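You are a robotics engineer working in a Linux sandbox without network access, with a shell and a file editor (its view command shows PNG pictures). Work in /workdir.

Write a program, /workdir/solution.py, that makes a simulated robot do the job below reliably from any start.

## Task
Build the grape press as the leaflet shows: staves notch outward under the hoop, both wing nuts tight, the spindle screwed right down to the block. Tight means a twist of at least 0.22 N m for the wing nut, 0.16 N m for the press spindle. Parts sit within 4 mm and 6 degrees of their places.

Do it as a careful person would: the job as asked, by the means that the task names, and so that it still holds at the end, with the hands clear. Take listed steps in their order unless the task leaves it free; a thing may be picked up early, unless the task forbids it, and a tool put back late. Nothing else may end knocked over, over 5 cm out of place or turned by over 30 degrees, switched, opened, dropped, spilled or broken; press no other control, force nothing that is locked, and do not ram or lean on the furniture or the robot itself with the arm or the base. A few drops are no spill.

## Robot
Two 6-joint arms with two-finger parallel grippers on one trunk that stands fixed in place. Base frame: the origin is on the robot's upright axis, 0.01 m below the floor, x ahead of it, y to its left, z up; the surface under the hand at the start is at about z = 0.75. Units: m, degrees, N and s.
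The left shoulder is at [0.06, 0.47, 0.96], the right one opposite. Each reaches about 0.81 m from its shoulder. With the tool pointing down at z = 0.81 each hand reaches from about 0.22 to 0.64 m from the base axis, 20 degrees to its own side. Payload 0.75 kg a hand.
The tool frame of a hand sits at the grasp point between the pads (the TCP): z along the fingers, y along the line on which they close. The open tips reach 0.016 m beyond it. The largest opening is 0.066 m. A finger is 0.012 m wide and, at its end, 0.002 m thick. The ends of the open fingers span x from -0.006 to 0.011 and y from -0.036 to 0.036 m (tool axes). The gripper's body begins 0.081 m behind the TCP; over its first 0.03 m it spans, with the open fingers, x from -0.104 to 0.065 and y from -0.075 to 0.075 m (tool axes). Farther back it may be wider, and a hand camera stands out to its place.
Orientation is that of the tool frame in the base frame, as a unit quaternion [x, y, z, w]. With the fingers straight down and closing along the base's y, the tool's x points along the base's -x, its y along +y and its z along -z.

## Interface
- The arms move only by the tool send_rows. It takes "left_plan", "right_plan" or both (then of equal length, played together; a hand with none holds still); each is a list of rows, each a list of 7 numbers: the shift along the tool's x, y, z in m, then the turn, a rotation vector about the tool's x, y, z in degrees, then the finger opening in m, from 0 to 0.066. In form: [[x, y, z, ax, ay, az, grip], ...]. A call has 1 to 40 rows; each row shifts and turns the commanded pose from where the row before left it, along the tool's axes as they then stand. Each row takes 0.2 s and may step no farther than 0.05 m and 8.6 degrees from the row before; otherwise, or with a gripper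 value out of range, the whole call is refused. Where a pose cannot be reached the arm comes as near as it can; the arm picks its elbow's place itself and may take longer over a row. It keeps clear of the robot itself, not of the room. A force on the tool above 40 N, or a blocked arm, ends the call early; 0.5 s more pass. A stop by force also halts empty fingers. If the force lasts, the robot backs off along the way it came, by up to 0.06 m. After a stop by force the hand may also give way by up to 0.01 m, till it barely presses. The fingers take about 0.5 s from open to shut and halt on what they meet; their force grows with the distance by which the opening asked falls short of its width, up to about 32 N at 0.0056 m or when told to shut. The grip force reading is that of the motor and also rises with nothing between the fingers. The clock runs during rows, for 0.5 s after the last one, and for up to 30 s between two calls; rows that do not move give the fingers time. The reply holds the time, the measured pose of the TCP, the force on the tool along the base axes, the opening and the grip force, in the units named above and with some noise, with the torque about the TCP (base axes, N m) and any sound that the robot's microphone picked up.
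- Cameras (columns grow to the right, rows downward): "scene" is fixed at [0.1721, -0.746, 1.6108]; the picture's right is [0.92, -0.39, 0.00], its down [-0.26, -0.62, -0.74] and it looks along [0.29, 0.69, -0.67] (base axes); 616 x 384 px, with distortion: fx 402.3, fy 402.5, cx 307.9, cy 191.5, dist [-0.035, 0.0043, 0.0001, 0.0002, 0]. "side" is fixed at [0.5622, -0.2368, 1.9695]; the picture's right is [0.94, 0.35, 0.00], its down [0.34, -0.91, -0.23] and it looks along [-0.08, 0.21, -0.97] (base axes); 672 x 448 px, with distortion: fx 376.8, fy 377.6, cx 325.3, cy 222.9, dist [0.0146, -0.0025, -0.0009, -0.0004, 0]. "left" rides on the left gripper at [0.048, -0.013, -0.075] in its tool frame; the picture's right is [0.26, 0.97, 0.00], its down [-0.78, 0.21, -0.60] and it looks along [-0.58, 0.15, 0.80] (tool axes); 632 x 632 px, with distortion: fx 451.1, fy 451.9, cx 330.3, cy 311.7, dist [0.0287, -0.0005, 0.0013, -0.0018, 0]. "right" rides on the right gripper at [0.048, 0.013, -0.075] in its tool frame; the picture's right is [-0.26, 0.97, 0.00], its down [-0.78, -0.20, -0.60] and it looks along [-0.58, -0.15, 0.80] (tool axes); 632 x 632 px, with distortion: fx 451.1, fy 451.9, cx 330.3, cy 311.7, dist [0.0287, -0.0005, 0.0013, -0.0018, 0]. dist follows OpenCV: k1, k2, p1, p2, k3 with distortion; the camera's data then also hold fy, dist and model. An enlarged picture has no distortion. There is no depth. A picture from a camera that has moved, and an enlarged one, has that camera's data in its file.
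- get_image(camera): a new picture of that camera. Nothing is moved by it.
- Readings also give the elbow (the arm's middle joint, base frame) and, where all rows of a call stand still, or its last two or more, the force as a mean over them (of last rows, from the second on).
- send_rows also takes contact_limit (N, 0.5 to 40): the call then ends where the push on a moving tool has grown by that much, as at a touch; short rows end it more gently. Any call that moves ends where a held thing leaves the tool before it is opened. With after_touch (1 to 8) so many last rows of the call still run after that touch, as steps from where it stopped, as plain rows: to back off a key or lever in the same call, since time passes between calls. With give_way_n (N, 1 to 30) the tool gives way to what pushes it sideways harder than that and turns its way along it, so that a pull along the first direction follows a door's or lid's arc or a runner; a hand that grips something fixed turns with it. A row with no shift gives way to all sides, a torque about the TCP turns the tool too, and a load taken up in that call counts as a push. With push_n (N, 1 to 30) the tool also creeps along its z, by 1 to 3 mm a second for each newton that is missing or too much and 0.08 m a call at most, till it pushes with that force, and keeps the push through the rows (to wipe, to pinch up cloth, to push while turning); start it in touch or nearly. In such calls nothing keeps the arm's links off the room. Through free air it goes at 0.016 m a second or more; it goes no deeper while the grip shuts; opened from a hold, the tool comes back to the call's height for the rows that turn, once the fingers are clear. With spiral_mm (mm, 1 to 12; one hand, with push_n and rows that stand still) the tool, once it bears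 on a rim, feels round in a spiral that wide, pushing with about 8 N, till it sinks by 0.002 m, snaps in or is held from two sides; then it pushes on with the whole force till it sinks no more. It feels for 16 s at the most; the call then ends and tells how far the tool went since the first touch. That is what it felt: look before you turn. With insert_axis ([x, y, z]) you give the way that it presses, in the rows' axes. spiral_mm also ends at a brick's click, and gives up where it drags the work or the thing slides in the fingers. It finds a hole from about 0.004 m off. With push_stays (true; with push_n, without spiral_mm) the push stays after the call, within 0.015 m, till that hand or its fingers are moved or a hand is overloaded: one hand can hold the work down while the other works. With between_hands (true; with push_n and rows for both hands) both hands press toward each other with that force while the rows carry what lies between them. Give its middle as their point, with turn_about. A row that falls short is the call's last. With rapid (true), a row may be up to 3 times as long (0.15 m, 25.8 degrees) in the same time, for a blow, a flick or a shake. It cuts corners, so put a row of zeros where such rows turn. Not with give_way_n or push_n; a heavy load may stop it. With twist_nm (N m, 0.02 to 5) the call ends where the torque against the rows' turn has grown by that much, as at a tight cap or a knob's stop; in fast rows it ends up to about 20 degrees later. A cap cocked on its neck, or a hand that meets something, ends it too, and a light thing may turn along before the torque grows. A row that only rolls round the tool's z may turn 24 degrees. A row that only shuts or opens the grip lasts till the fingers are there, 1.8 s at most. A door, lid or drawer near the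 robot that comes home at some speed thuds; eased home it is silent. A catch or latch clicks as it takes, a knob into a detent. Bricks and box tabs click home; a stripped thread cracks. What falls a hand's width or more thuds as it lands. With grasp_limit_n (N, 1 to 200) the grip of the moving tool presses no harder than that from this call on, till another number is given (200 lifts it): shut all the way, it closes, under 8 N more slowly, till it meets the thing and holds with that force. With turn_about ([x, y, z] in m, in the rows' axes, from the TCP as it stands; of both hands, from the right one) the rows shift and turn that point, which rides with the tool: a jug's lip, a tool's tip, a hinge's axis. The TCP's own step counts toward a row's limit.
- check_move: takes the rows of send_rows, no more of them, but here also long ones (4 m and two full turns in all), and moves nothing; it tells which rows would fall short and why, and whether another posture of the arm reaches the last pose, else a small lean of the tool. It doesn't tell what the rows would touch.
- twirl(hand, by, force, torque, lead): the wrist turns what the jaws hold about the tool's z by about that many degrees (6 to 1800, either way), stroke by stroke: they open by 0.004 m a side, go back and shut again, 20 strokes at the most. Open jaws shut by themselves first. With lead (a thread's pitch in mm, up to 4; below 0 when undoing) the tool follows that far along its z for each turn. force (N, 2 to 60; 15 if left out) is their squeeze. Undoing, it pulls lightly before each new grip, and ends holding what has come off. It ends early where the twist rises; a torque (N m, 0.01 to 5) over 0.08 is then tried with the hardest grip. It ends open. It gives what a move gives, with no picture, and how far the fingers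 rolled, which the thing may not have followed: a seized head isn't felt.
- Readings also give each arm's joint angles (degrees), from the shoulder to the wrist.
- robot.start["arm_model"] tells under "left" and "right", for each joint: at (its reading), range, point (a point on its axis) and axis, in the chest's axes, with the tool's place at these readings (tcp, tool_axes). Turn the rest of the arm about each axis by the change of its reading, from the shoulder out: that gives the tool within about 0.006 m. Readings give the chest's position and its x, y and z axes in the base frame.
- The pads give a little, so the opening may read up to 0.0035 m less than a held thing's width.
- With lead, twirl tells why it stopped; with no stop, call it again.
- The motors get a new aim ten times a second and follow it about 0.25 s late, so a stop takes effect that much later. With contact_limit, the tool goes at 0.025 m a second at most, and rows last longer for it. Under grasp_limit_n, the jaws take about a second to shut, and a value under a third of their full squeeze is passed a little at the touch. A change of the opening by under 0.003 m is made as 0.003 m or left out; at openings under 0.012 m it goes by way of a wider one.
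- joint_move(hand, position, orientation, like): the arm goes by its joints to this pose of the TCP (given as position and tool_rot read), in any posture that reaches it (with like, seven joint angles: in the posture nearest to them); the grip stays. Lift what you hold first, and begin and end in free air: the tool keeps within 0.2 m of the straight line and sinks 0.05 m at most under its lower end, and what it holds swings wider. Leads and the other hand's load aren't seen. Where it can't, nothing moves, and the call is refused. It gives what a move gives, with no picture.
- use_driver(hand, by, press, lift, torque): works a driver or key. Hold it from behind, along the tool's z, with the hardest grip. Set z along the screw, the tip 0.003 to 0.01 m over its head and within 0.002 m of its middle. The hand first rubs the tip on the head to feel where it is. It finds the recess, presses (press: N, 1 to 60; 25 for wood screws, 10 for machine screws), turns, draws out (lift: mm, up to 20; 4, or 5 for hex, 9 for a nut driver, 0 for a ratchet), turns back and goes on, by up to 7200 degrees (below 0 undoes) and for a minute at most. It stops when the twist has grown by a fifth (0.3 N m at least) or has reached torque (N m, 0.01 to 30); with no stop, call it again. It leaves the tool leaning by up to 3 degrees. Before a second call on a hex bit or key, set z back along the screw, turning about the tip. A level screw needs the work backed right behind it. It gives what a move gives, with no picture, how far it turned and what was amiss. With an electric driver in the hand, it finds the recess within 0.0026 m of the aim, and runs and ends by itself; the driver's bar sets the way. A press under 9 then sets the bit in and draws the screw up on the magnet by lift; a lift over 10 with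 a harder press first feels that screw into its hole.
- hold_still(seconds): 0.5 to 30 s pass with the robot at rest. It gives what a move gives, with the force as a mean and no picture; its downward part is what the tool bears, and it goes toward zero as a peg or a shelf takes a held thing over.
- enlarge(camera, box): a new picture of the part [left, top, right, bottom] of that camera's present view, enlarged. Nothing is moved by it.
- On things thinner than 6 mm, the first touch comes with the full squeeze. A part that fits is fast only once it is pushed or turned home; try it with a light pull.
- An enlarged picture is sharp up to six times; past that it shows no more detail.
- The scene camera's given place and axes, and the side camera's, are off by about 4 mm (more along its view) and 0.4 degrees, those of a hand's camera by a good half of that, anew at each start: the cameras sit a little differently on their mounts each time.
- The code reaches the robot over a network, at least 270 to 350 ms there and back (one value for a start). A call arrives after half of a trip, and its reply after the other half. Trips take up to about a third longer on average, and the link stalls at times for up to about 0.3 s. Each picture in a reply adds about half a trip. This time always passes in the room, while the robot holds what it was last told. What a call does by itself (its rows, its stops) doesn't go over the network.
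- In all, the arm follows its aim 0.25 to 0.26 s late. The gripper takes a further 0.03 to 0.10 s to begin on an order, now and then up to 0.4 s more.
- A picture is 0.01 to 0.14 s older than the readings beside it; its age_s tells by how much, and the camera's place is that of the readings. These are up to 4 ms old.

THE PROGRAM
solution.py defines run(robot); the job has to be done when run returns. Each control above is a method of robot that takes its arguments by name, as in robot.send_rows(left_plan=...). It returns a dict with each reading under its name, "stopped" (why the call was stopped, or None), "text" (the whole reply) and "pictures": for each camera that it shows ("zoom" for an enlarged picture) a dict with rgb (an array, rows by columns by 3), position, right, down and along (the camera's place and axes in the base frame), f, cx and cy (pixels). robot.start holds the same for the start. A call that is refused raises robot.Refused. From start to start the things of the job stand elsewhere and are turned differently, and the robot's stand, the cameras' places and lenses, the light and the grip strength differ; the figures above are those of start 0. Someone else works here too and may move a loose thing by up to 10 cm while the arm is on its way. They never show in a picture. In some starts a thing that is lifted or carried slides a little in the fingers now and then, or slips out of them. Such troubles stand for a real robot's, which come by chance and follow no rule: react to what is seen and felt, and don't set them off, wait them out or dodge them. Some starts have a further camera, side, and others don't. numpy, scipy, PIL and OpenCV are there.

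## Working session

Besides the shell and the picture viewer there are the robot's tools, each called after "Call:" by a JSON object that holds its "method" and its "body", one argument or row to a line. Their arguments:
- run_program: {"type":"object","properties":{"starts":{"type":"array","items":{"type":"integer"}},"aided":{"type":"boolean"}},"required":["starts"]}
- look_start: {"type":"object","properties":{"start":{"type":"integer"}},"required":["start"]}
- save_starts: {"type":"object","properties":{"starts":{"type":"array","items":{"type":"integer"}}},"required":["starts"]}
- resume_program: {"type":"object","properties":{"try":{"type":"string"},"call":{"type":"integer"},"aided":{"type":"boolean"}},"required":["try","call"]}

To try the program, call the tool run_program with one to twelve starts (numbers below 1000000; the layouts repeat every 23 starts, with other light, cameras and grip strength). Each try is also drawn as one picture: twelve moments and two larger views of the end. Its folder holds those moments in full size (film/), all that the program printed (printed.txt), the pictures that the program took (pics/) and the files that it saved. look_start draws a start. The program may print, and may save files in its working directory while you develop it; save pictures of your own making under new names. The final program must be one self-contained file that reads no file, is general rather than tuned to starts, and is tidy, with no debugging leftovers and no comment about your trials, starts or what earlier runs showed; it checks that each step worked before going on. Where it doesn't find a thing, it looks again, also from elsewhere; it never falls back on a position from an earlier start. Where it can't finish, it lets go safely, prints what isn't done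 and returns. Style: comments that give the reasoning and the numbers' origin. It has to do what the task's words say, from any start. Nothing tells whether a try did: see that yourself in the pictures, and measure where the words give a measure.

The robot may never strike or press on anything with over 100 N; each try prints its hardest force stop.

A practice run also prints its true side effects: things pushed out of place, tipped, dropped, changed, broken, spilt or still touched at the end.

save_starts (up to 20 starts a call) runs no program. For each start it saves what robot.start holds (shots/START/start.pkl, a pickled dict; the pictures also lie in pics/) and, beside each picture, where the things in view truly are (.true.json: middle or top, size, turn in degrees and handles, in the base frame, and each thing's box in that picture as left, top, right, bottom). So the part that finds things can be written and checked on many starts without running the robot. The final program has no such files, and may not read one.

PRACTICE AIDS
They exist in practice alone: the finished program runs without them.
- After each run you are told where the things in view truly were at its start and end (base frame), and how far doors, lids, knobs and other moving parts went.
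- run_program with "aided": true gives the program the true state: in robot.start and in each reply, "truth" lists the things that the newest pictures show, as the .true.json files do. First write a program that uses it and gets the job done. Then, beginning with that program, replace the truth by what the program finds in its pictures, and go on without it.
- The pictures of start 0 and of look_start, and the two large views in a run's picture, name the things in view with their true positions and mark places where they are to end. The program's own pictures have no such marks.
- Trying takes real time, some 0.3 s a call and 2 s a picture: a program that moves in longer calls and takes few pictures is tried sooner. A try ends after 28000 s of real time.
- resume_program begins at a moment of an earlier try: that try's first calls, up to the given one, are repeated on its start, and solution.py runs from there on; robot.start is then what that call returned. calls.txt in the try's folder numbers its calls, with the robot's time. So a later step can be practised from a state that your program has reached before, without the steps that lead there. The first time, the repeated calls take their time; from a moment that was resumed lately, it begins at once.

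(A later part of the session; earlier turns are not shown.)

```bash
cd /workdir && cat src/p4_plan.py
```

```text
# ---------------------------------------------------------------------------------------------
# Planning. Costs have no unit: about 1 is "a little awkward", infinite is "can't be done".
# ---------------------------------------------------------------------------------------------

AMPLE = 25  # room enough for fast moves, in which the soft arm is off its path by up to 15 mm
RUNG = 15  # between the heights of a way up
REGRASP_COST = 8
TABLE_SIDE = 540  # this far to either side of the press, a thing is well on the table
STEPS_UP = shift(np.outer([0, 25], Z))  # the hand comes and goes from straight above


def room(points, things, slack=0):
    """For each thing (row) and each set of points (column), their distance less some slack, up to AMPLE."""
    out = np.full((len(things), len(points)), float(AMPLE))
    points, slack = np.float32(points), np.broadcast_to(slack, points.shape[:2])
    low, high = points.min((0, 1)), points.max((0, 1))
    for gaps, thing in zip(out, things):
        mesh = thing.kind.mesh
        if norm(thing.middle - np.clip(thing.middle, low, high)) < mesh.radius + AMPLE + slack.max():
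            local = apply(np.float32(inv(thing.pose)), points)
            x, y, z = np.moveaxis(abs(local - np.float32(mesh.middle)) - np.float32(mesh.half), -1, 0)
            near = np.maximum(np.maximum(x, y), z) < AMPLE + slack
            apart = np.min([distance(solid, *local[near].T) for solid in thing.kind.solids], 0)
            if thing.kind is STAVE and thing.seat is not None:
                apart += 4  # loose in its pocket, its top gives way by that much to a fingertip
            np.minimum.at(gaps, np.nonzero(near)[0], apart - slack[near])
    return out


def slack_of(hand):
    """The room that dots of the hand need: behind the fingertips they stand farther apart, and a wrong angle tells more."""
    return np.clip(0.07 * (16 - hand[:, 2]), 0, 6)


def strain(joints, give=0):
    """The cost of postures near a straight elbow or wrist, or near the end of the shoulder's or the roll's range."""
    _, shoulder, elbow, _, wrist, roll = np.moveaxis(joints, -1, 0)
    excess = [(shoulder - 66) / 2, (62 - elbow) / 7, (35 - wrist) / 12, (12 - wrist) / 1.5, (abs(roll) - 145) / 15]
    return np.where(in_reach(joints, give), (np.maximum(excess, 0) ** 2).sum(0), np.inf)


def crowding(gap):
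    return np.where(gap > 1, (5 / np.maximum(gap, 1)) ** 2, np.inf)


def grasp_cost(arm, tools, kg=0, give=0):
    """The cost of pinching from above, best with a level closing line, and of lifting; obstacles aside."""
    cost = np.full(tools.shape[:-2], np.inf)
    fair = (tools[..., 2, 2] < -0.1 + 0.02 * give) & (abs(tools[..., 2, 1]) < 0.45)
    fair &= norm(apply(tools, np.negative(LINKS[5])) - arm.shoulder, axis=-1) < 640  # saves time
    if fair.any():
        # The camera sees a held thing best from below the fingers, with the tool leaning by some 30 degrees.
        tilt = np.degrees(np.arctan2(-tools[fair][:, 2, 0], -tools[fair][:, 2, 2]))
        joints = arm.solve(tools[fair])
        heavy = np.maximum(arm.burden(joints, kg) - (STALL - 1), 0) / 0.3
        cost[fair] = strain(joints, give) + ((tilt - 30) / 35) ** 2 + (4 * tools[fair][:, 2, 1]) ** 2 + heavy ** 2
        for balk in arm.balks:
            cost[fair] += 20 * (abs(joints - balk) < [3, 6, 12, 20, 15, 20]).all(-1)
    return cost


@functools.cache
def grasps_of(kind):
    """Tool poses in a thing's frame, all round each pinch where the fingers are clear of it, their widths and costs."""
    found = []
    for (point, line, width, cost, bite), sign in itertools.product(kind.pinches, (1, -1)):
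        frame = shift(point) @ yaw(heading(sign * line) - 90) @ turn(90 * sign * line[2] * X)
        step = 2.5 if cost >= REGRASP_COST else 7.5  # a last resort serves where reach is tight
        tools = frame @ aimed(ORIGIN, 0, np.arange(-180, 180, step)) @ shift(bite * Z)
        clear = room(apply(tools, finger_dots(width + STRADDLE)), [Thing(kind, np.eye(4))])[0] > 0
        found += [(tool, width, cost) for tool in tools[clear]]
    return [np.array(column) for column in zip(*found)]


def raised(arm, tool, foot, heights):
    """Tool poses that have a point of the tool, the foot of what it holds, so much higher.

    Where the elbow would have to straighten, the tool leans back about that point: a degree gains some 4 mm.
    """
    wrist, shoulder = apply(tool, np.negative(LINKS[5])), arm.shoulder + arm.faults[:3]
    leans = turn(np.outer(np.arange(0, 25, 0.25), apply(yaw(heading(wrist - shoulder)), -Y)), apply(tool, foot))
    rises = np.multiply.outer(heights, Z)
    stretch = norm(apply(leans, wrist) + rises[..., None, :] - shoulder, axis=-1)
    return shift(rises) @ leans[np.maximum(stretch, max(587, norm(wrist - shoulder) + 1)).argmin(-1)] @ tool


def way_up(arm, tool, foot=TIP):
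    """Joint readings that raise the tool rung by rung. High up, where leaning no longer helps, the shoulder lifts on."""
    joints = arm.solve(raised(arm, tool, foot, np.arange(20) * RUNG))
    last = int(np.cumprod((in_reach(joints, 8) & (joints[:, 2] > min(joints[0, 2], 39) - 2))[1:]).sum())
    joints[last:] = joints[last]
    joints[last:, 1] -= np.arange(20 - last) * np.degrees(RUNG / norm(place_of(tool) - arm.shoulder))
    return joints


# One carry: the tool's pose in the thing's frame, the pinch's width, the thing's pose once it is
# pinched, where it is to go, and whether that is a goal rather than a spot on the table.
Carry = namedtuple('Carry', 'cost arm grasp width start target final')


def straddle(thing, carry):
    """The opening with which the fingers come down round a thing; where they stand askew to it, a wider one."""
    if np.allclose(carry.start, thing.pose):
        return carry.width + STRADDLE
    openings = carry.width + STRADDLE + np.arange(0, 40, 4)
    gaps = room(apply(carry.start @ carry.grasp, list(map(finger_dots, openings))), [thing])[0]
    return openings[(gaps >= min(gaps.max(), 5)).argmax()]


class Scene:
    """What stands where, and which moves that leaves."""

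    def __init__(self, arms, base):
        self.arms, self.base, self.things = arms, base, [base]
        self.table, self.stand = base.pose[2, 3], Thing(STAND, np.eye(4))

    def others(self, *left_out):
        held = [arm.held for arm in self.arms]
        return [thing for thing in (*self.things, self.stand) if thing not in left_out and thing not in held]

    def bodies(self, *left_out):
        return [thing.body for thing in self.others(self.stand, *left_out)]

    def unseated(self, kind):
        return [thing for thing in self.things if thing.kind is kind and thing.seat is None]

    def at_press(self, thing, margin=5):
        return (abs(apply(inv(self.base.pose), thing.middle)[:2]) - margin < [85, 130]).all()

    def missing(self, kind):
        return STOCK.get(kind, 1) - sum(thing.kind is kind for thing in self.things)

    def elbow_room(self, arm, joints):
        """For each posture, the room round the forearm."""
        return room(apply(arm.frames(joints)[2], FOREARM), self.others(), FOREARM_RADIUS).min(0)

    def leeway(self, arm, joints):
        """For each posture, the room round forearm, open hand and what it holds."""
        dots = [arm.hand(arm.gap), apply(arm.in_hand, arm.held.kind.dots)] if arm.held else [arm.hand(WIDE_OPEN)]
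        points = apply(arm.frames(joints)[5], np.concatenate(dots))
        return np.min([*room(points, self.others()), self.elbow_room(arm, joints), points[..., 2].min(1) - self.table], 0)

    def route(self, arm, tool):
        """Joint readings that take the arm to a tool pose: up as far as needed, across, and down."""
        up, down = (way_up(arm, end, place_of(arm.in_hand) if arm.held else TIP) for end in (arm.tool, tool))
        # Along the way the arm needs to be no freer than it ever gets above its ends.
        free = [self.leeway(arm, way) for way in (up, down)]
        needed = min(AMPLE, *(gaps.max() for gaps in free)) - 2
        first, last = (np.flatnonzero(gaps > needed)[::2] for gaps in free)
        heights = [arm.frames(way)[5, :, 2, 3] for way in (up, down)]
        for i, j in sorted(itertools.product(first, last), key=lambda pair: sum(pair) + max(pair)):
            if arm.held and heights[0][i] < heights[1][j] - RUNG and i < first[-1]:
                continue  # a loaded shoulder falls behind, so it does its lifting first
            across = sweep([up[i], down[j]], arm)
            if self.leeway(arm, np.linspace(up[i], down[j], 2 * len(across))).min() > needed - 1:
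                return np.concatenate([up[1:i + 1], across, down[:j][::-1]])
        return np.concatenate([up[1:], sweep([up[-1], PARKED, down[-1]], arm), down[-2::-1]])

    def way_in(self, arm):
        """Joint readings that slide the held thing over the table till it is near enough for the shoulder to lift."""
        kind, liftable = arm.held.kind, STALL - 0.85
        if arm.burden(arm.joints, kind.kg) < liftable:
            return []
        inward = apply(yaw(heading(arm.shoulder - place_of(arm.tool))), X)
        tools = yaw(np.arange(-20, 21), arm.shoulder)[:, None] @ shift(np.outer(np.arange(16) * 12, inward)) @ arm.tool
        joints, dots = arm.solve(tools), np.concatenate([arm.hand(arm.gap), apply(arm.in_hand, kind.dots)])
        # Raised a little, so that what it lies on does not count.
        gaps = np.array([room(apply(above(row, 8), dots), self.others()).min(0) for row in tools])
        aside = abs((tools @ arm.in_hand)[..., 1, 3] - self.base.pose[1, 3])
        free = (gaps > min(gaps[20, 0] - 2, 12)) & in_reach(joints, 8) & (aside < max(aside[20, 0] + 5, TABLE_SIDE))
        unseen, ways, queue = set(map(tuple, np.argwhere(free))), {(20, 0): []}, [(20, 0)]
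        for i, j in queue:
            for cell in (i, j + 1), (i - 1, j + 1), (i + 1, j + 1), (i - 1, j), (i + 1, j):
                if cell in unseen and cell not in ways:
                    ways[cell] = ways[i, j] + [joints[cell]]
                    queue.append(cell)
        burdens = np.maximum(arm.burden(joints, kind.kg), liftable)
        return ways[min(ways, key=lambda cell: burdens[cell] + len(ways[cell]) / 500)]

    def reach_costs(self, kind, poses):
        """The cost of each grasp (last axis) for each arm with a thing at each pose (first axis), on a bare table.

        In place of a pose there may be a row of them, one for each grasp.
        """
        tools = poses.reshape(len(poses), -1, 4, 4) @ grasps_of(kind)[0]
        costs = np.stack([grasp_cost(arm, tools, kind.kg) for arm in self.arms])
        for arm, cost in zip(self.arms, costs):
            fair = np.isfinite(cost)
            cost[fair] += np.where(arm.lowest(tools[fair]) > self.table + 6, 0, np.inf)
        return costs.swapaxes(0, 1)

    def first_pinches(self, thing):
        """For each arm and grasp: the cost of taking a thing where it is, and its pose once it is pinched.

        A thin part or a lying stave that no hand can face squarely is pinched askew, and swivels to fit the fingers.
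        """
        grasps, widths, _ = grasps_of(thing.kind)
        tips, angles = apply(thing.pose @ grasps, TIP), np.arange(-40, 41, 10)
        poses = shift(tips) @ yaw(angles)[:, None] @ shift(-tips) @ thing.pose
        swivels = widths < (35 if thing.kind is STAVE and lean(thing.pose) > 45 else 15)
        askew = np.where(swivels, REGRASP_COST + abs(angles[:, None, None]) / 4, np.inf)
        askew[angles == 0] = 0
        costs = self.reach_costs(thing.kind, poses) + askew
        return costs.min(0), poses[costs.argmin(0), np.arange(len(grasps))]

    def obstacle_cost(self, arm, opening, tool, others):
        hand = arm.hand(opening)
        points, slack = apply(STEPS_UP @ tool, hand), slack_of(hand)
        if (points[0, :, 2] - slack).min() < self.table - 0.5:
            return np.inf
        return float(crowding(min(room(points, others, slack).min(), self.elbow_room(arm, arm.solve(tool[None]))[0] / 2)))

    def spots(self, thing, anyhow=False):
        """Poses on free patches of the table, within easy reach, in which a thing can be set down.

        anyhow: leaning as it does now, though it may not stay so.
        """
        places = np.array([(x, self.base.pose[1, 3] + y, self.table + 10)
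                           for x in range(290, 600, 30) for y in range(-480, 481, 30)])
        size = norm(thing.kind.mesh.corners[:, :2], axis=1).max() + (25 if thing.kind is SPINDLE else 0)
        disc = np.concatenate([apply(yaw(np.arange(0, 360, 15)), r * X) for r in np.linspace(5, size + 30, 5)])
        gaps = [room(places[:, None] + rings, self.others(thing)).min(0) for rings in (disc * size / (size + 30), disc)]
        reach = norm([places - arm.shoulder for arm in self.arms], axis=2)
        cost = crowding(gaps[0] / 3) + crowding(gaps[1] + 30) * 50 + np.maximum(240 + size - places[:, 0], 0) / 10
        chosen = []
        for wanted in (reach.max(0), reach[0], reach[1]) * 2:  # handy for both arms, for the left, for the right
            best = np.argmin(cost + ((wanted - 480) / 80) ** 2)
            if np.isfinite(cost[best]):
                chosen.append(places[best] - 10 * Z)
            cost = np.where(norm(places - places[best], axis=1) < 70, np.inf, cost)
        rests = [grounded(thing.kind.mesh, thing.pose)] if anyhow else thing.rests
        turns = yaw(np.arange(0, 360 if lean(np.array(rests)).max() > 10 else thing.kind.period or 1, 15))
        return np.array([shift(place) @ way @ rest for place in chosen for way in turns for rest in rests]
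                        ).reshape(-1, 4, 4)

    def plan(self, thing, goals, goal_costs=0, limit=np.inf, regrasps=0):
        """The first carry of the cheapest way, with up to so many regrasps, to get a thing to a goal; or None.

        Costs start out without obstacles; those of the best way are filled in until it stays the best.
        """
        if not len(goals):
            return None
        kind, others, first_spot = thing.kind, self.others(thing), 1 + len(goals)
        grasps, widths, doubts = grasps_of(kind)
        poses = np.concatenate([thing.pose[None], goals] + ([self.spots(thing)] if regrasps else []))
        first, starts = self.first_pinches(thing)
        cost, checked = np.concatenate([first[None], self.reach_costs(kind, poses[1:])]) + doubts / 2, set()
        for k, arm in enumerate(self.arms):
            if arm.held is thing:  # the grasp it has is a sure one: it costs half, and may pass the limits a little
                checked.add((0, k, len(grasps)))
                grasps, widths = np.concatenate([grasps, inv(arm.in_hand)[None]]), np.r_[widths, arm.gap]
                cost = np.pad(cost[1:], [(1, 0), (0, 0), (0, 1)], constant_values=np.inf)
                cost[:, k, -1] = np.r_[0, grasp_cost(arm, poses[1:] @ grasps[-1], kind.kg, 6) / 2]
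        cost[1:first_spot] += np.reshape(goal_costs, (-1, 1, 1))
        if kind in (NUT, SPINDLE) and np.allclose(place_of(goals), place_of(goals[0])):
            # The goals are turns about a thread, and the first stroke must be long for it to catch.
            blocked = [np.roll(cost[1:first_spot], k, 0) > 7 for k in range(len(goals) // 3 + 1)]
            cost[1:first_spot] += 20 * np.maximum.accumulate(blocked).mean(0) ** 2
        while True:
            # What is still to pay once the thing is at a pose, with no regrasp left, with one, and so on.
            to_pay = [np.r_[np.inf, np.zeros(len(goals)), np.full(len(poses) - first_spot, np.inf)][:, None, None]]
            for _ in range(regrasps):
                onward = (cost[first_spot:] + (cost + to_pay[-1]).min(0)).min((1, 2), keepdims=True)
                to_pay.append(np.concatenate([to_pay[0][:first_spot], REGRASP_COST + onward]))
            nodes, stop = [], 0
            while not 0 < stop < first_spot:
                start, total = stop, cost[stop] + cost + to_pay.pop()
                if total.min() >= limit:
                    return None
                stop, k, g = np.unravel_index(total.argmin(), total.shape)
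                if not nodes:
                    carry = Carry(total.min(), self.arms[k], grasps[g], widths[g],
                                  thing.pose if self.arms[k].held else starts[k, g], poses[stop], stop < first_spot)
                nodes += [(start, k, g), (stop, k, g)]
            if checked.issuperset(nodes):
                return carry
            for stop, k, g in set(nodes) - checked:
                arm, pose, opening = self.arms[k], poses[stop], widths[g] + (LET_GO if stop < first_spot else STRADDLE)
                if stop == 0:
                    pose, opening = carry.start, straddle(thing, carry)
                    before, after = room(apply(np.array([thing.pose, pose]), kind.dots), others).T
                    if (after < np.minimum(before - 0.5, 3)).any():  # it would swivel into something
                        cost[0, k, g] = np.inf
                elif kind is SPINDLE and stop < first_spot:
                    opening = WIDE_OPEN  # to rise past its knob
                hand = arm.hand(opening)
                coming = room(apply(STEPS_UP @ pose @ grasps[g], hand), [Thing(kind, poses[stop])], slack_of(hand) / 2)
                cost[stop, k, g] += self.obstacle_cost(arm, opening, pose @ grasps[g], others)
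                if coming.min() < -0.5 and g < len(doubts):  # the hand would brush the thing itself
                    cost[stop, k, g] = np.inf
            checked.update(nodes)

    def can_take(self, thing, *gone):
        """Whether a hand could carry a thing off, were some others gone."""
        scene = Scene(self.arms, self.base)
        scene.things = self.others(self.stand, *gone)
        return bool(scene.plan(thing, scene.spots(thing)))

    def pushes(self, thing, angle, moves):
        """Ways to push a thing along with the fingertips: the arm, the fingers' opening, and a tool pose for each move."""
        dots, ahead, others = apply(thing.pose, thing.kind.dots), apply(yaw(angle), X), self.others(thing)
        along, aside, up = apply(yaw(-angle), dots - thing.middle).T
        heel, hooked = dots[(along + abs(aside) + up / 2).argmin()], thing.kind is HOOP
        way, tilt, roll = grid(np.arange(0, 360, 7.5), np.arange(-20, 66, 2.5), [0, -30, 30])
        tilts = np.outer(np.linspace(1, 0.7 if hooked else 1, len(moves)), tilt)
        if hooked:  # it is drawn from within, and leaning fingers that come down on its wall wedge it the right way
            heel = place_of(thing.pose) + 63 * ahead + 7 * Z
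        # Two fingertips side by side keep it from veering; shut ones fit into narrower gaps.
        for opening, behind, arm in itertools.product((20, 0), (10, 22), self.arms):
            tools = moves[:, None] @ aimed(heel - behind * ahead + 5 * Z, way, tilts) @ yaw(roll, TIP)
            askew = abs(tools[0, :, :3, 1] @ ahead) + abs(tools[0, :, 2, 1])
            cost = strain(arm.solve(tools)).max(0) / 6 + (tilt / 50) ** 2 + opening / 4 * askew
            cost[arm.lowest(tools[0]) < self.table + 6] = np.inf
            for k in np.argsort(cost)[:min(np.sum(cost < 5), 120)]:
                if ((hooked or room(apply(STEPS_UP @ tools[0, k], arm.hand(opening)), [thing]).min() > 2)
                        and all(self.obstacle_cost(arm, opening, tool, others) < 10 for tool in tools[:, k])):
                    yield arm, opening, tools[:, k]

    def plan_shove(self, thing):
        """A short push, best towards the robot, after which a hand can take a thing; and its pose then."""
        if thing.kind is BEAM and abs(lean(thing.pose) - 90) < 30:  # pushed near its top edge, it falls flat
            angle = heading(-thing.pose[:3, 2])
            for push in self.pushes(thing, angle, shift(apply(yaw(angle), [(0, 0, 22), (20, 0, 24), (50, 0, 26)]))):
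                return *push, thing.pose
        relief, handy = Relief(self.table, self.bodies(thing)), [350, np.clip(thing.middle[1], -300, 300), self.table]
        cost = {(length, angle): norm(thing.middle + apply(yaw(angle), length * X) - handy) + 1.1 * length
                for length in (40, 80, 120) for angle in range(0, 360, 15)}
        for length, angle in sorted(cost, key=cost.get):
            moves = shift(np.outer(np.arange(0, length + 21, 20), apply(yaw(angle), X)))
            poses = relief.drop(thing.kind, thing.pose, moves[:-1])[0] @ thing.pose
            ends = apply(poses[[0, -1]], thing.kind.dots)[..., 0].min(1)
            # It must not run into anything, nor get near the table's edge.
            if np.diff(poses[:, 2, 3]).max() < 3 and ends[1] > min(ends[0], 250):
                push = next(self.pushes(thing, angle, moves), None)
                if push and self.can_take(Thing(thing.kind, poses[-1]), thing):
                    return *push, poses[-1]
        raise Trouble(f'no hand can get at the {thing.kind.name}')

    def pocket_costs(self, pockets):
        """For each set of filled pockets (as bits), the least cost of filling the rest.

        Staves that are in get in the hand's way at the other pockets, so the order matters.
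        """
        staves = [Thing(STAVE, pocket, pocket) for pocket in pockets]
        fixed = [thing for thing in self.things if thing.kind is not STAVE]
        grasps, widths, doubts = grasps_of(STAVE)
        loose = self.unseated(STAVE)
        # A grasp that few staves offer where they stand has to be got on a free spot.
        at_once = np.sort(self.reach_costs(STAVE, np.array([thing.pose for thing in loose])), 0)[:3].max(0)
        fetch = np.minimum(at_once, REGRASP_COST + self.reach_costs(STAVE, self.spots(loose[0])).min(0))
        filled = (np.arange(256)[:, None] >> np.arange(8)) % 2 == 1
        step = np.full((256, 8), 1000.0)
        costs = self.reach_costs(STAVE, pockets) + fetch + doubts
        for k, arm, g in np.argwhere(np.isfinite(costs)):
            hand = self.arms[arm].hand(widths[g] + LET_GO)
            gaps = room(apply(STEPS_UP @ pockets[k] @ grasps[g], hand), staves + fixed, slack_of(hand)).min(1)
            gap = np.minimum(np.where(filled, gaps[:8], AMPLE).min(1), gaps[8:].min())
            step[:, k] = np.minimum(step[:, k], costs[k, arm, g] + crowding(gap))
        rest = np.zeros(256)
        for bits in range(254, -1, -1):
            rest[bits] = min(step[bits, k] + rest[bits | 1 << k] for k in np.flatnonzero(~filled[bits]))
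        return rest

    def viewpoints(self, arm, body, near):
        """Tool poses from which the hand's camera sees a body: one close to it and to a posture, then from other sides."""
        mesh, pose = body
        point = apply(pose, mesh.middle)
        ways = heading(point - arm.shoulder) + np.arange(-160, 161, 20)
        away, way, tilt = grid([0, 40, 90, 160], ways, np.arange(-10, 71, 10))
        tools = gazing(arm, point, max(140, 2.2 * mesh.radius + 50) + away, way, tilt)
        joints = arm.solve(tools)
        cost = strain(joints) / 2 + away / 50 + ((tilt - 25) / 30) ** 2 + abs(joints - near).max(1) / 40
        sights = place_of(tools @ arm.mount) - point
        blockers = [thing for thing in self.others() if norm(thing.middle - point) > 10]
        while np.isfinite(cost).any():
            k = cost.argmin()
            cost[k] = np.inf
            sight = point + np.outer(np.linspace(0.15, 1, 24), sights[k])
            if room(sight[None], blockers).min() > 3 and self.leeway(arm, joints[k:k + 1])[0] >= AMPLE - 1:
                yield tools[k]
                cost += 8 * np.maximum(sights @ sights[k] / norm(sights, axis=1) / norm(sights[k]) - 0.3, 0)


def gazing(arm, point, away, way, tilt):
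    """Tool poses with a point so far from the camera, in the upper half of its picture, clear of the fingers."""
    seen = apply(arm.mount, np.multiply.outer(away, [0, -0.27, 0.96]))
    return aimed(point, way, tilt) @ shift(TIP - seen)
```

```bash
cd /workdir && cat src/p3_arm.py
```

```text
# ---------------------------------------------------------------------------------------------
# The hand, in the tool frame: from the task's figures and the fingers' outline in its camera
# ---------------------------------------------------------------------------------------------

WIDE_OPEN = 66
STRADDLE, LET_GO = 14, 4  # how much wider than a thing the fingers open to take it, and to leave it
TIP = np.array([3, 0, 15])  # the fingers' inner faces lean by 6 degrees, so they pinch at their ends


def finger_loft(side, gap):
    root = [(-22.4, 5.7, -40), (15.9, 4.5, -25), (15.9, 21.1, -25), (-22.4, 27.1, -40)]
    end = [(-2, 0, 16.2), (8, 0, 16.6), (8, 1.7, 16.6), (-2, 1.7, 16.2)]
    loft = np.array([root, end, [np.mean(end, 0)] * 4])
    return ((loft + gap / 2 * Y) * [1, side, 1])[:, ::side]


KNUCKLE = Mesh([slab([(-22.4, -40), (-27, -48), (-19, -75), (19, -75), (27, -48), (26, -42), (23, -34), (15.9, -27)],
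                     11.25) + 15.75 * Y])
FINGER_DOTS = Mesh([finger_loft(1, 0)]).dots(3)
FINGER_DOTS = np.concatenate([FINGER_DOTS[FINGER_DOTS[:, 2] > 0], Mesh([finger_loft(1, 0)]).dots(7),
                              KNUCKLE.dots(12)])
# Rail, wrist, and a housing opposite the camera with its bracket.
PALM = [prism([(-17, -75), (17, -75), (31, -13), (31, 13), (17, 75), (-17, 75), (-34, 13), (-34, -13)], -100, -75),
        cuboid(-36, 30, -30, 30, -220, -100), cuboid(-112, -62, -23, 23, -140, -92), cuboid(-62, -35, -13, 13, -140, -105)]
LINK = Mesh([lathe([(0, -20), (32, -20), (32, 310), (0, 310)], n=8)])  # upper arm or forearm
FOREARM, FOREARM_RADIUS = np.outer(np.arange(0, 301, 15), Z), 38  # as thick as its motors


def finger_dots(gap):
    finger = FINGER_DOTS + min(gap, WIDE_OPEN) / 2 * Y
    return np.concatenate([finger, finger * [1, -1, 1]])


def aimed(point, way, tilt):
    """The tool with its fingertips at a point, leaning by tilt so that they point that way, camera below."""
    return shift(point) @ yaw(way) @ turn(np.multiply.outer(180 - tilt, Y)) @ shift(-TIP)


# ---------------------------------------------------------------------------------------------
# An arm
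# ---------------------------------------------------------------------------------------------

# From joint to joint with the arm straight up, as robot.start["arm_model"] has them.
LINKS = [(0, 0, 0), (0, 0, 0), (59.55, 0, 300), (0, 0, 200), (0, 0, 100), (0, 0, 199.7)]
# Waist, shoulder, elbow, forearm roll, wrist pitch, wrist roll. The elbow and the wrist keep
# off straight, where the robot's force reading and its own solving for the joints go wild.
LOWEST = np.array([-100, -65, 31, -150, 6, -168])
HIGHEST = np.array([100, 70, 160, 150, 104, 168])
PARKED = np.array([-25, -35, 105, 0, 80, 0])
PRESS_LEAD = 0.3  # degrees at the shoulder for a newton at the tool
STALL = 4.5  # the lead, in degrees, at which the shoulder's motor has no more to give
SAG = np.array([0, -1.2, -0.2, 0, -0.1, 0])  # the lead with which a stop leaves the joints
ROW_GRAIN = np.array([0.1] * 3 + [0.01] * 3)  # the robot rounds a row to this
# How far the readings may be off: the arm's stand (a twist), its joints, its camera's mount.
FAULT_SIZES = np.array([25, 25, 25, 1, 1, 1.5] + [1, 1, 1, 3, 3, 3] + [3, 3, 4, 0.3, 0.3, 0.3])


class Arm:
    """Knows where its tool truly is at given joint readings, and brings the joints to given readings."""

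    def __init__(self, robot, name):
        self.robot, self.name, self.side = robot, name, 1 if name == 'left' else -1
        self.shoulder = np.array([60, 470 * self.side, 960])
        self.faults = np.zeros(18)
        self.sightings = []  # (joints, camera pose, frame, weights) from pictures of the press
        self.drag = np.zeros((2, 6))  # what the joints lag beyond the figures in lead(), either way
        self.ways = np.zeros(6)  # which way each went last
        self.held, self.in_hand = None, None  # a thing, and its pose in the tool frame
        self.balks = []  # postures in which taking or placing has failed
        self.opening = WIDE_OPEN
        self.read(robot.start)
        self.command = self.nominal(self.joints)
        self.mount = inv(self.command) @ View(robot.start['pictures'][name]).pose
        self.palm = Mesh(PALM + [cuboid(31, 65, -11, 11, -94, -73) + self.mount[1, 3] * Y])  # with the camera
        self.palm_dots = np.concatenate([self.palm.dots(14), self.palm.corners])

    # Kinematics

    def hand(self, gap):
        """Dots all over the hand."""
        return np.concatenate([finger_dots(gap), self.palm_dots])

    def lowest(self, tools):
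        """For each tool pose, how low the hand comes behind the fingers."""
        return (tools[:, 2, :3] @ self.palm.corners.T).min(-1) + tools[:, 2, 3]

    def chain(self, joints):
        """The frames of the six joints, from the shoulder; the last is the tool."""
        roll, pose, frames = -self.side * Z, np.eye(4), []
        for link, axis, angle in zip(LINKS, (roll, Y, Y, roll, Y, roll), np.moveaxis(joints, -1, 0)):
            pose = pose @ shift(link) @ turn(np.multiply.outer(angle, axis))
            frames.append(pose)
        return np.array(frames)

    def nominal(self, joints):
        """The tool pose that the robot reads, and is to be told, at these joint readings."""
        return shift(self.shoulder) @ self.chain(joints)[-1]

    def frames(self, joints, faults=None):
        faults = self.faults if faults is None else faults
        return shift(self.shoulder) @ twist(faults[:6]) @ self.chain(joints + faults[6:12])

    @property
    def tool(self):
        return self.frames(self.joints)[-1]

    def camera(self, joints, faults=None):
        faults = self.faults if faults is None else faults
        return self.frames(joints, faults)[-1] @ self.mount @ twist(faults[12:])

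    def solve(self, tools):
        """The joint readings (elbow up, wrist bent down) for true tool poses; too far off gives a straight elbow."""
        tools = inv(shift(self.shoulder) @ twist(self.faults[:6])) @ tools
        wrist = apply(tools, np.negative(LINKS[5]))
        upper, fore, crook = norm(LINKS[2]), LINKS[3][2] + LINKS[4][2], np.arctan2(LINKS[2][0], LINKS[2][2])
        bend = np.arccos(np.clip(((wrist ** 2).sum(-1) - upper ** 2 - fore ** 2) / (2 * upper * fore), -1, 1))
        shoulder = np.degrees(np.arctan2(norm(wrist[..., :2], axis=-1), wrist[..., 2]) - crook
                              - np.arctan2(fore * np.sin(bend), upper + fore * np.cos(bend)))
        waist, elbow = heading(wrist), np.degrees(bend + crook)
        rest = turn(np.multiply.outer(-shoulder - elbow, Y)) @ yaw(-waist) @ tools
        joints = [-self.side * waist, shoulder, elbow, -self.side * heading(rest[..., :3, 2]), lean(rest),
                  -self.side * heading(rest[..., 2, :3] * [-1, 1, 1])]
        return np.stack(joints, -1) - self.faults[6:12]

    def line(self, start, end, step):
        """Joint readings along the straight way between two tool poses, the first left out."""
        way = untwist(inv(start) @ end)
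        count = int(max(norm(way[:3]), 4 * norm(way[3:])) / step) + 1
        return self.solve(start @ twist(np.linspace(0, 1, count + 1)[1:, None] * way))

    # Readings and calibration

    def read(self, reply):
        def get(what):
            return np.array(reply[f'{self.name}_{what}'], float)
        # The joints are read to 0.1 degrees, which is 1 mm at the tool; its place is read finer.
        joints = np.delete(get('joint angles'), 2)
        places = place_of(self.nominal(joints + np.vstack([np.zeros(6), 0.01 * np.eye(6)])))
        slopes = (places[1:] - places[0]) / 0.01
        self.joints = joints + slopes @ np.linalg.solve(slopes.T @ slopes + 10 * np.eye(3),
                                                        1000 * get('position') - places[0])
        self.gap, self.torque = 1000 * get('finger_gap'), get('torque')
        self.stopped = reply.get('stopped')

    def look(self):
        view = View(self.robot.get_image(camera=self.name)['pictures'][self.name])
        view.pose, view.joints = self.camera(self.joints), self.joints
        for side in (-1, 1):
            view.blot(apply(self.tool, finger_loft(side, self.gap).reshape(-1, 3)), 7)
            view.blot(apply(self.tool, (KNUCKLE.corners + self.gap / 2 * Y) * [1, side, 1]), 7)
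        return view

    def bodies(self):
        frames = self.frames(self.joints)
        fingers = Mesh([finger_loft(side, self.gap) for side in (-1, 1)])
        return [(LINK, frames[1]), (LINK, frames[2]), (self.palm, frames[5]), (fingers, frames[5]),
                (KNUCKLE, frames[5] @ shift(self.gap / 2 * Y)), (KNUCKLE, frames[5] @ shift(-(self.gap / 2 + 31.5) * Y))]

    def sight(self, view, fit, frame):
        """Note where a picture of the press shows the camera to be."""
        # No one picture counts for more than 0.3 mm and 0.07 degrees, which the readings are good for.
        spread = inv(fit.sureness + 1e-6 * np.eye(6)) + np.diag([0.3] * 3 + [0.07] * 3) ** 2
        self.sightings.append((view.joints, inv(fit.move) @ view.pose, frame, np.linalg.cholesky(inv(spread)).T))

    def calibrate(self):
        """Find the constant faults that best explain the sightings; gives how far each is then off, in spreads."""
        joints, cameras, frames, weights = map(np.array, zip(*self.sightings))

        def misses(faults):
            off = untwist(inv(frames) @ self.camera(joints, faults) @ inv(cameras) @ frames)
            return (weights @ off[..., None])[..., 0]

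        prior = np.diag(1 / FAULT_SIZES ** 2)
        for tolerance in (30, 10, 4, 4, 4):
            miss = misses(self.faults)
            slopes = np.array([(misses(self.faults + step) - miss).ravel() for step in 0.01 * np.eye(18)]) / 0.01
            weighted = slopes / np.repeat(1 + (norm(miss, axis=1) / tolerance) ** 2, 6)
            self.faults = self.faults + np.linalg.solve(weighted @ slopes.T + prior,
                                                        -prior @ self.faults - weighted @ miss.ravel())
        return norm(misses(self.faults), axis=1)

    # Moving

    def burden(self, joints, kg):
        """The lead that the shoulder needs to lift. It grows with how far out elbow, wrist and tool are."""
        _, upper, bend, roll, pitch, _ = np.radians(np.moveaxis(joints, -1, 0))
        fore = upper + bend
        elbow = LINKS[2][0] * np.cos(upper) + LINKS[2][2] * np.sin(upper)
        wrist = elbow + (LINKS[3][2] + LINKS[4][2]) * np.sin(fore)
        tool = wrist + LINKS[5][2] * (np.cos(pitch) * np.sin(fore) + np.sin(pitch) * np.cos(roll) * np.cos(fore))
        return (5.8 * wrist - 1.7 * elbow + (1 + 4.7 * kg) * tool) / 1000 - 0.37

    def lead(self, burden, ways):
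        """By how much the command must lead each joint to keep it moving that way (-1 to 1).

        The figures are the gaps between command and reading after slow moves through free air.
        """
        up = np.array([-0.13, -burden, -0.55, -0.06, -0.3, -0.03]) + self.drag[0]
        down = np.array([0.13, -burden / 7, -0.1, 0.06, -0.05, 0.03]) + self.drag[1]
        return (up + down) / 2 + (down - up) / 2 * ways

    def send(self, commands, opening=None, **limits):
        """Play rows through the given poses, as the robot reads them. False if the call was stopped."""
        self.opening = self.opening if opening is None else float(np.clip(opening, 0, WIDE_OPEN))
        rows = []
        for command in commands:
            way = untwist(inv(self.command) @ command)
            count = int(max(norm(way[:3]) / 49, norm(way[3:]) / 8.5)) + 1  # a row's limits
            for pose in self.command @ twist(np.linspace(0, 1, count + 1)[1:, None] * way):
                step = np.round(untwist(inv(self.command) @ pose) / ROW_GRAIN) * ROW_GRAIN
                self.command = self.command @ twist(step)
                rows.append([*(step[:3] / 1000).tolist(), *step[3:].tolist(), self.opening / 1000])
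        for first in range(0, len(rows), 40):
            self.read(self.robot.send_rows(**{f'{self.name}_plan': rows[first:first + 40]}, **limits))
            if self.stopped:
                self.command = self.nominal(self.joints + SAG)
            if self.held and self.gap < 0.6:
                lost, self.held = self.held, None
                lost.pose = self.tool @ self.in_hand
                raise Lost(lost)
            if self.stopped:
                return False
        return True

    def follow(self, path, opening=None, press=0, **limits):
        """Take the joints through a list of readings, leading each by its friction.

        press: newtons with which the shoulder is to bear down beyond that, where something holds it up.
        """
        # In a small move, a joint that stays keeps most of its lead: taking it back jolts the others.
        small = abs(path[-1] - self.joints).max() < 2
        commands, before, ways = [], self.joints, np.clip(self.ways, -0.7, 0.7) * small
        ways[1] = 1 if press else ways[1]
        for joints, burden in zip(path, self.burden(np.array(path), self.held.kind.kg if self.held else 0)):
            push = np.tanh((joints - before) / 0.08)
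            ways = ways * (1 - abs(push)) + push
            lead = self.lead(burden, ways) + [0, press * PRESS_LEAD, 0, 0, 0, 0]
            if not commands and len(path) > 1:  # take up the slack first, so that all joints start together
                commands.append(before + lead)
            # Near its stall the shoulder lifts only slowly, and sticks unless the elbow jiggles it.
            spare, rise = STALL - burden, max(before[1] - joints[1], 0)
            for step in np.linspace(before, joints, int(rise / max(0.4, 2 * spare - 0.5)) + 2)[1:]:
                jiggle = 0.4 * (-1) ** len(commands) if spare < 0.8 and rise > 0.4 else 0
                commands.append(step + lead + [0, 0, jiggle, 0, 0, 0])
            before = joints
        self.ways = ways
        # The still row at the end lets the arm come to rest before it is read.
        return self.send(self.nominal(np.array(commands + [before + lead])), opening, **limits)

    def travel(self, path, opening=None):
        """Follow a path through free air, and learn from where the joints end how much they lag."""
        arrived = self.follow(path, opening)
        if arrived:
            lag = (path[-1] - self.joints) / 2
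            # The shoulder's two ways lie far apart and are learnt one by one.
            share = np.ones((2, 6))
            share[:, 1] = self.ways[1] < -0.9, self.ways[1] > 0.9
            self.drag = np.clip(self.drag + share * lag, -1.3, 1)
        return arrived

    def error(self, tool, point):
        """What the tool lacks to a pose: the shift of a point of it, and the turn, in base axes."""
        return np.r_[apply(tool, point) - apply(self.tool, point), untwist(tool @ inv(self.tool))[3:]]

    def nudge(self, tool, point, slack):
        """Joint readings that put a point of the tool over its place, within slack in height and angle.

        Shoulder and elbow stick and jerk, so they are left alone where waist and wrist can do it.
        """
        slopes = np.array([self.error(pose, point) for pose in self.frames(self.joints + 0.1 * np.eye(6))[5]]) / 0.1
        weights, error = np.array([20, 20, 1 / slack[0]] + [1 / slack[1]] * 3), self.error(tool, point)
        for moving in ([0, 3, 4, 5], [0, 1, 3, 4, 5]):
            step = np.zeros(6)
            step[moving] = np.linalg.lstsq((slopes[moving] * weights).T, error * weights, rcond=None)[0]
            if norm((error - step @ slopes) * weights) < 1 and abs(step).max() < 3:
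                return self.joints + step
        return self.solve(tool)

    def settle(self, tool, point=TIP, within=(1, 2, 1)):
        """Nudge the tool to a pose till a point of it is within so much sideways, in height and in angle.

        Gives how far off that point stays.
        """
        misses = []
        for _ in range(8):
            error = self.error(tool, point)
            misses.append(norm(error * [1, 1, 1, 4, 4, 4]))
            blocked = len(misses) > 2 and misses[-1] > max(10, 0.7 * misses[-3])
            if blocked or np.less([norm(error[:2]), abs(error[2]), norm(error[3:])], within).all():
                break
            self.travel(self.line(self.tool, tool, 10) if misses[-1] > 10 else
                        [self.nudge(tool, point, 0.7 * np.array(within[1:]))])
        return norm(self.error(tool, point)[:3])

    def grip(self, opening, **limits):
        self.send([self.command] * 2, opening, **limits)

    def jump(self, joints):
        """Go by the joints, which also makes the commanded pose known."""
        self.command = self.nominal(joints)
        self.read(self.robot.joint_move(hand=self.name, position=(place_of(self.command) / 1000).tolist(),
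                                        orientation=Rotation.from_matrix(self.command[:3, :3]).as_quat().tolist(),
                                        like=np.insert(joints, 2, 0).tolist()))


def in_reach(joints, give=0):
    """give: by how much the limits may be passed; the wrist still keeps bent."""
    return ((joints > LOWEST - give) & (joints < HIGHEST + give / 2)).all(-1) & (joints[..., 4] > 3)


def sweep(stops, arm):
    """Joint readings from stop to stop, about a row apart, starting and ending gently."""
    fine = np.concatenate([np.linspace(a, b, 30) for a, b in zip(stops, stops[1:])])
    poses = arm.nominal(fine)
    steps = untwist(inv(poses[:-1]) @ poses[1:])
    rows = np.r_[0, np.cumsum(np.maximum(norm(steps[:, :3], axis=1) / 42, norm(steps[:, 3:], axis=1) / 8) + 1e-9)]
    count = int(rows[-1] + 2.4)
    pace = np.minimum(1, np.minimum(np.arange(count) + 1, count - np.arange(count)) / 2.5)
    marks = np.cumsum(pace) / pace.sum() * rows[-1]
    return np.array([np.interp(marks, rows, joint) for joint in fine.T]).T
```

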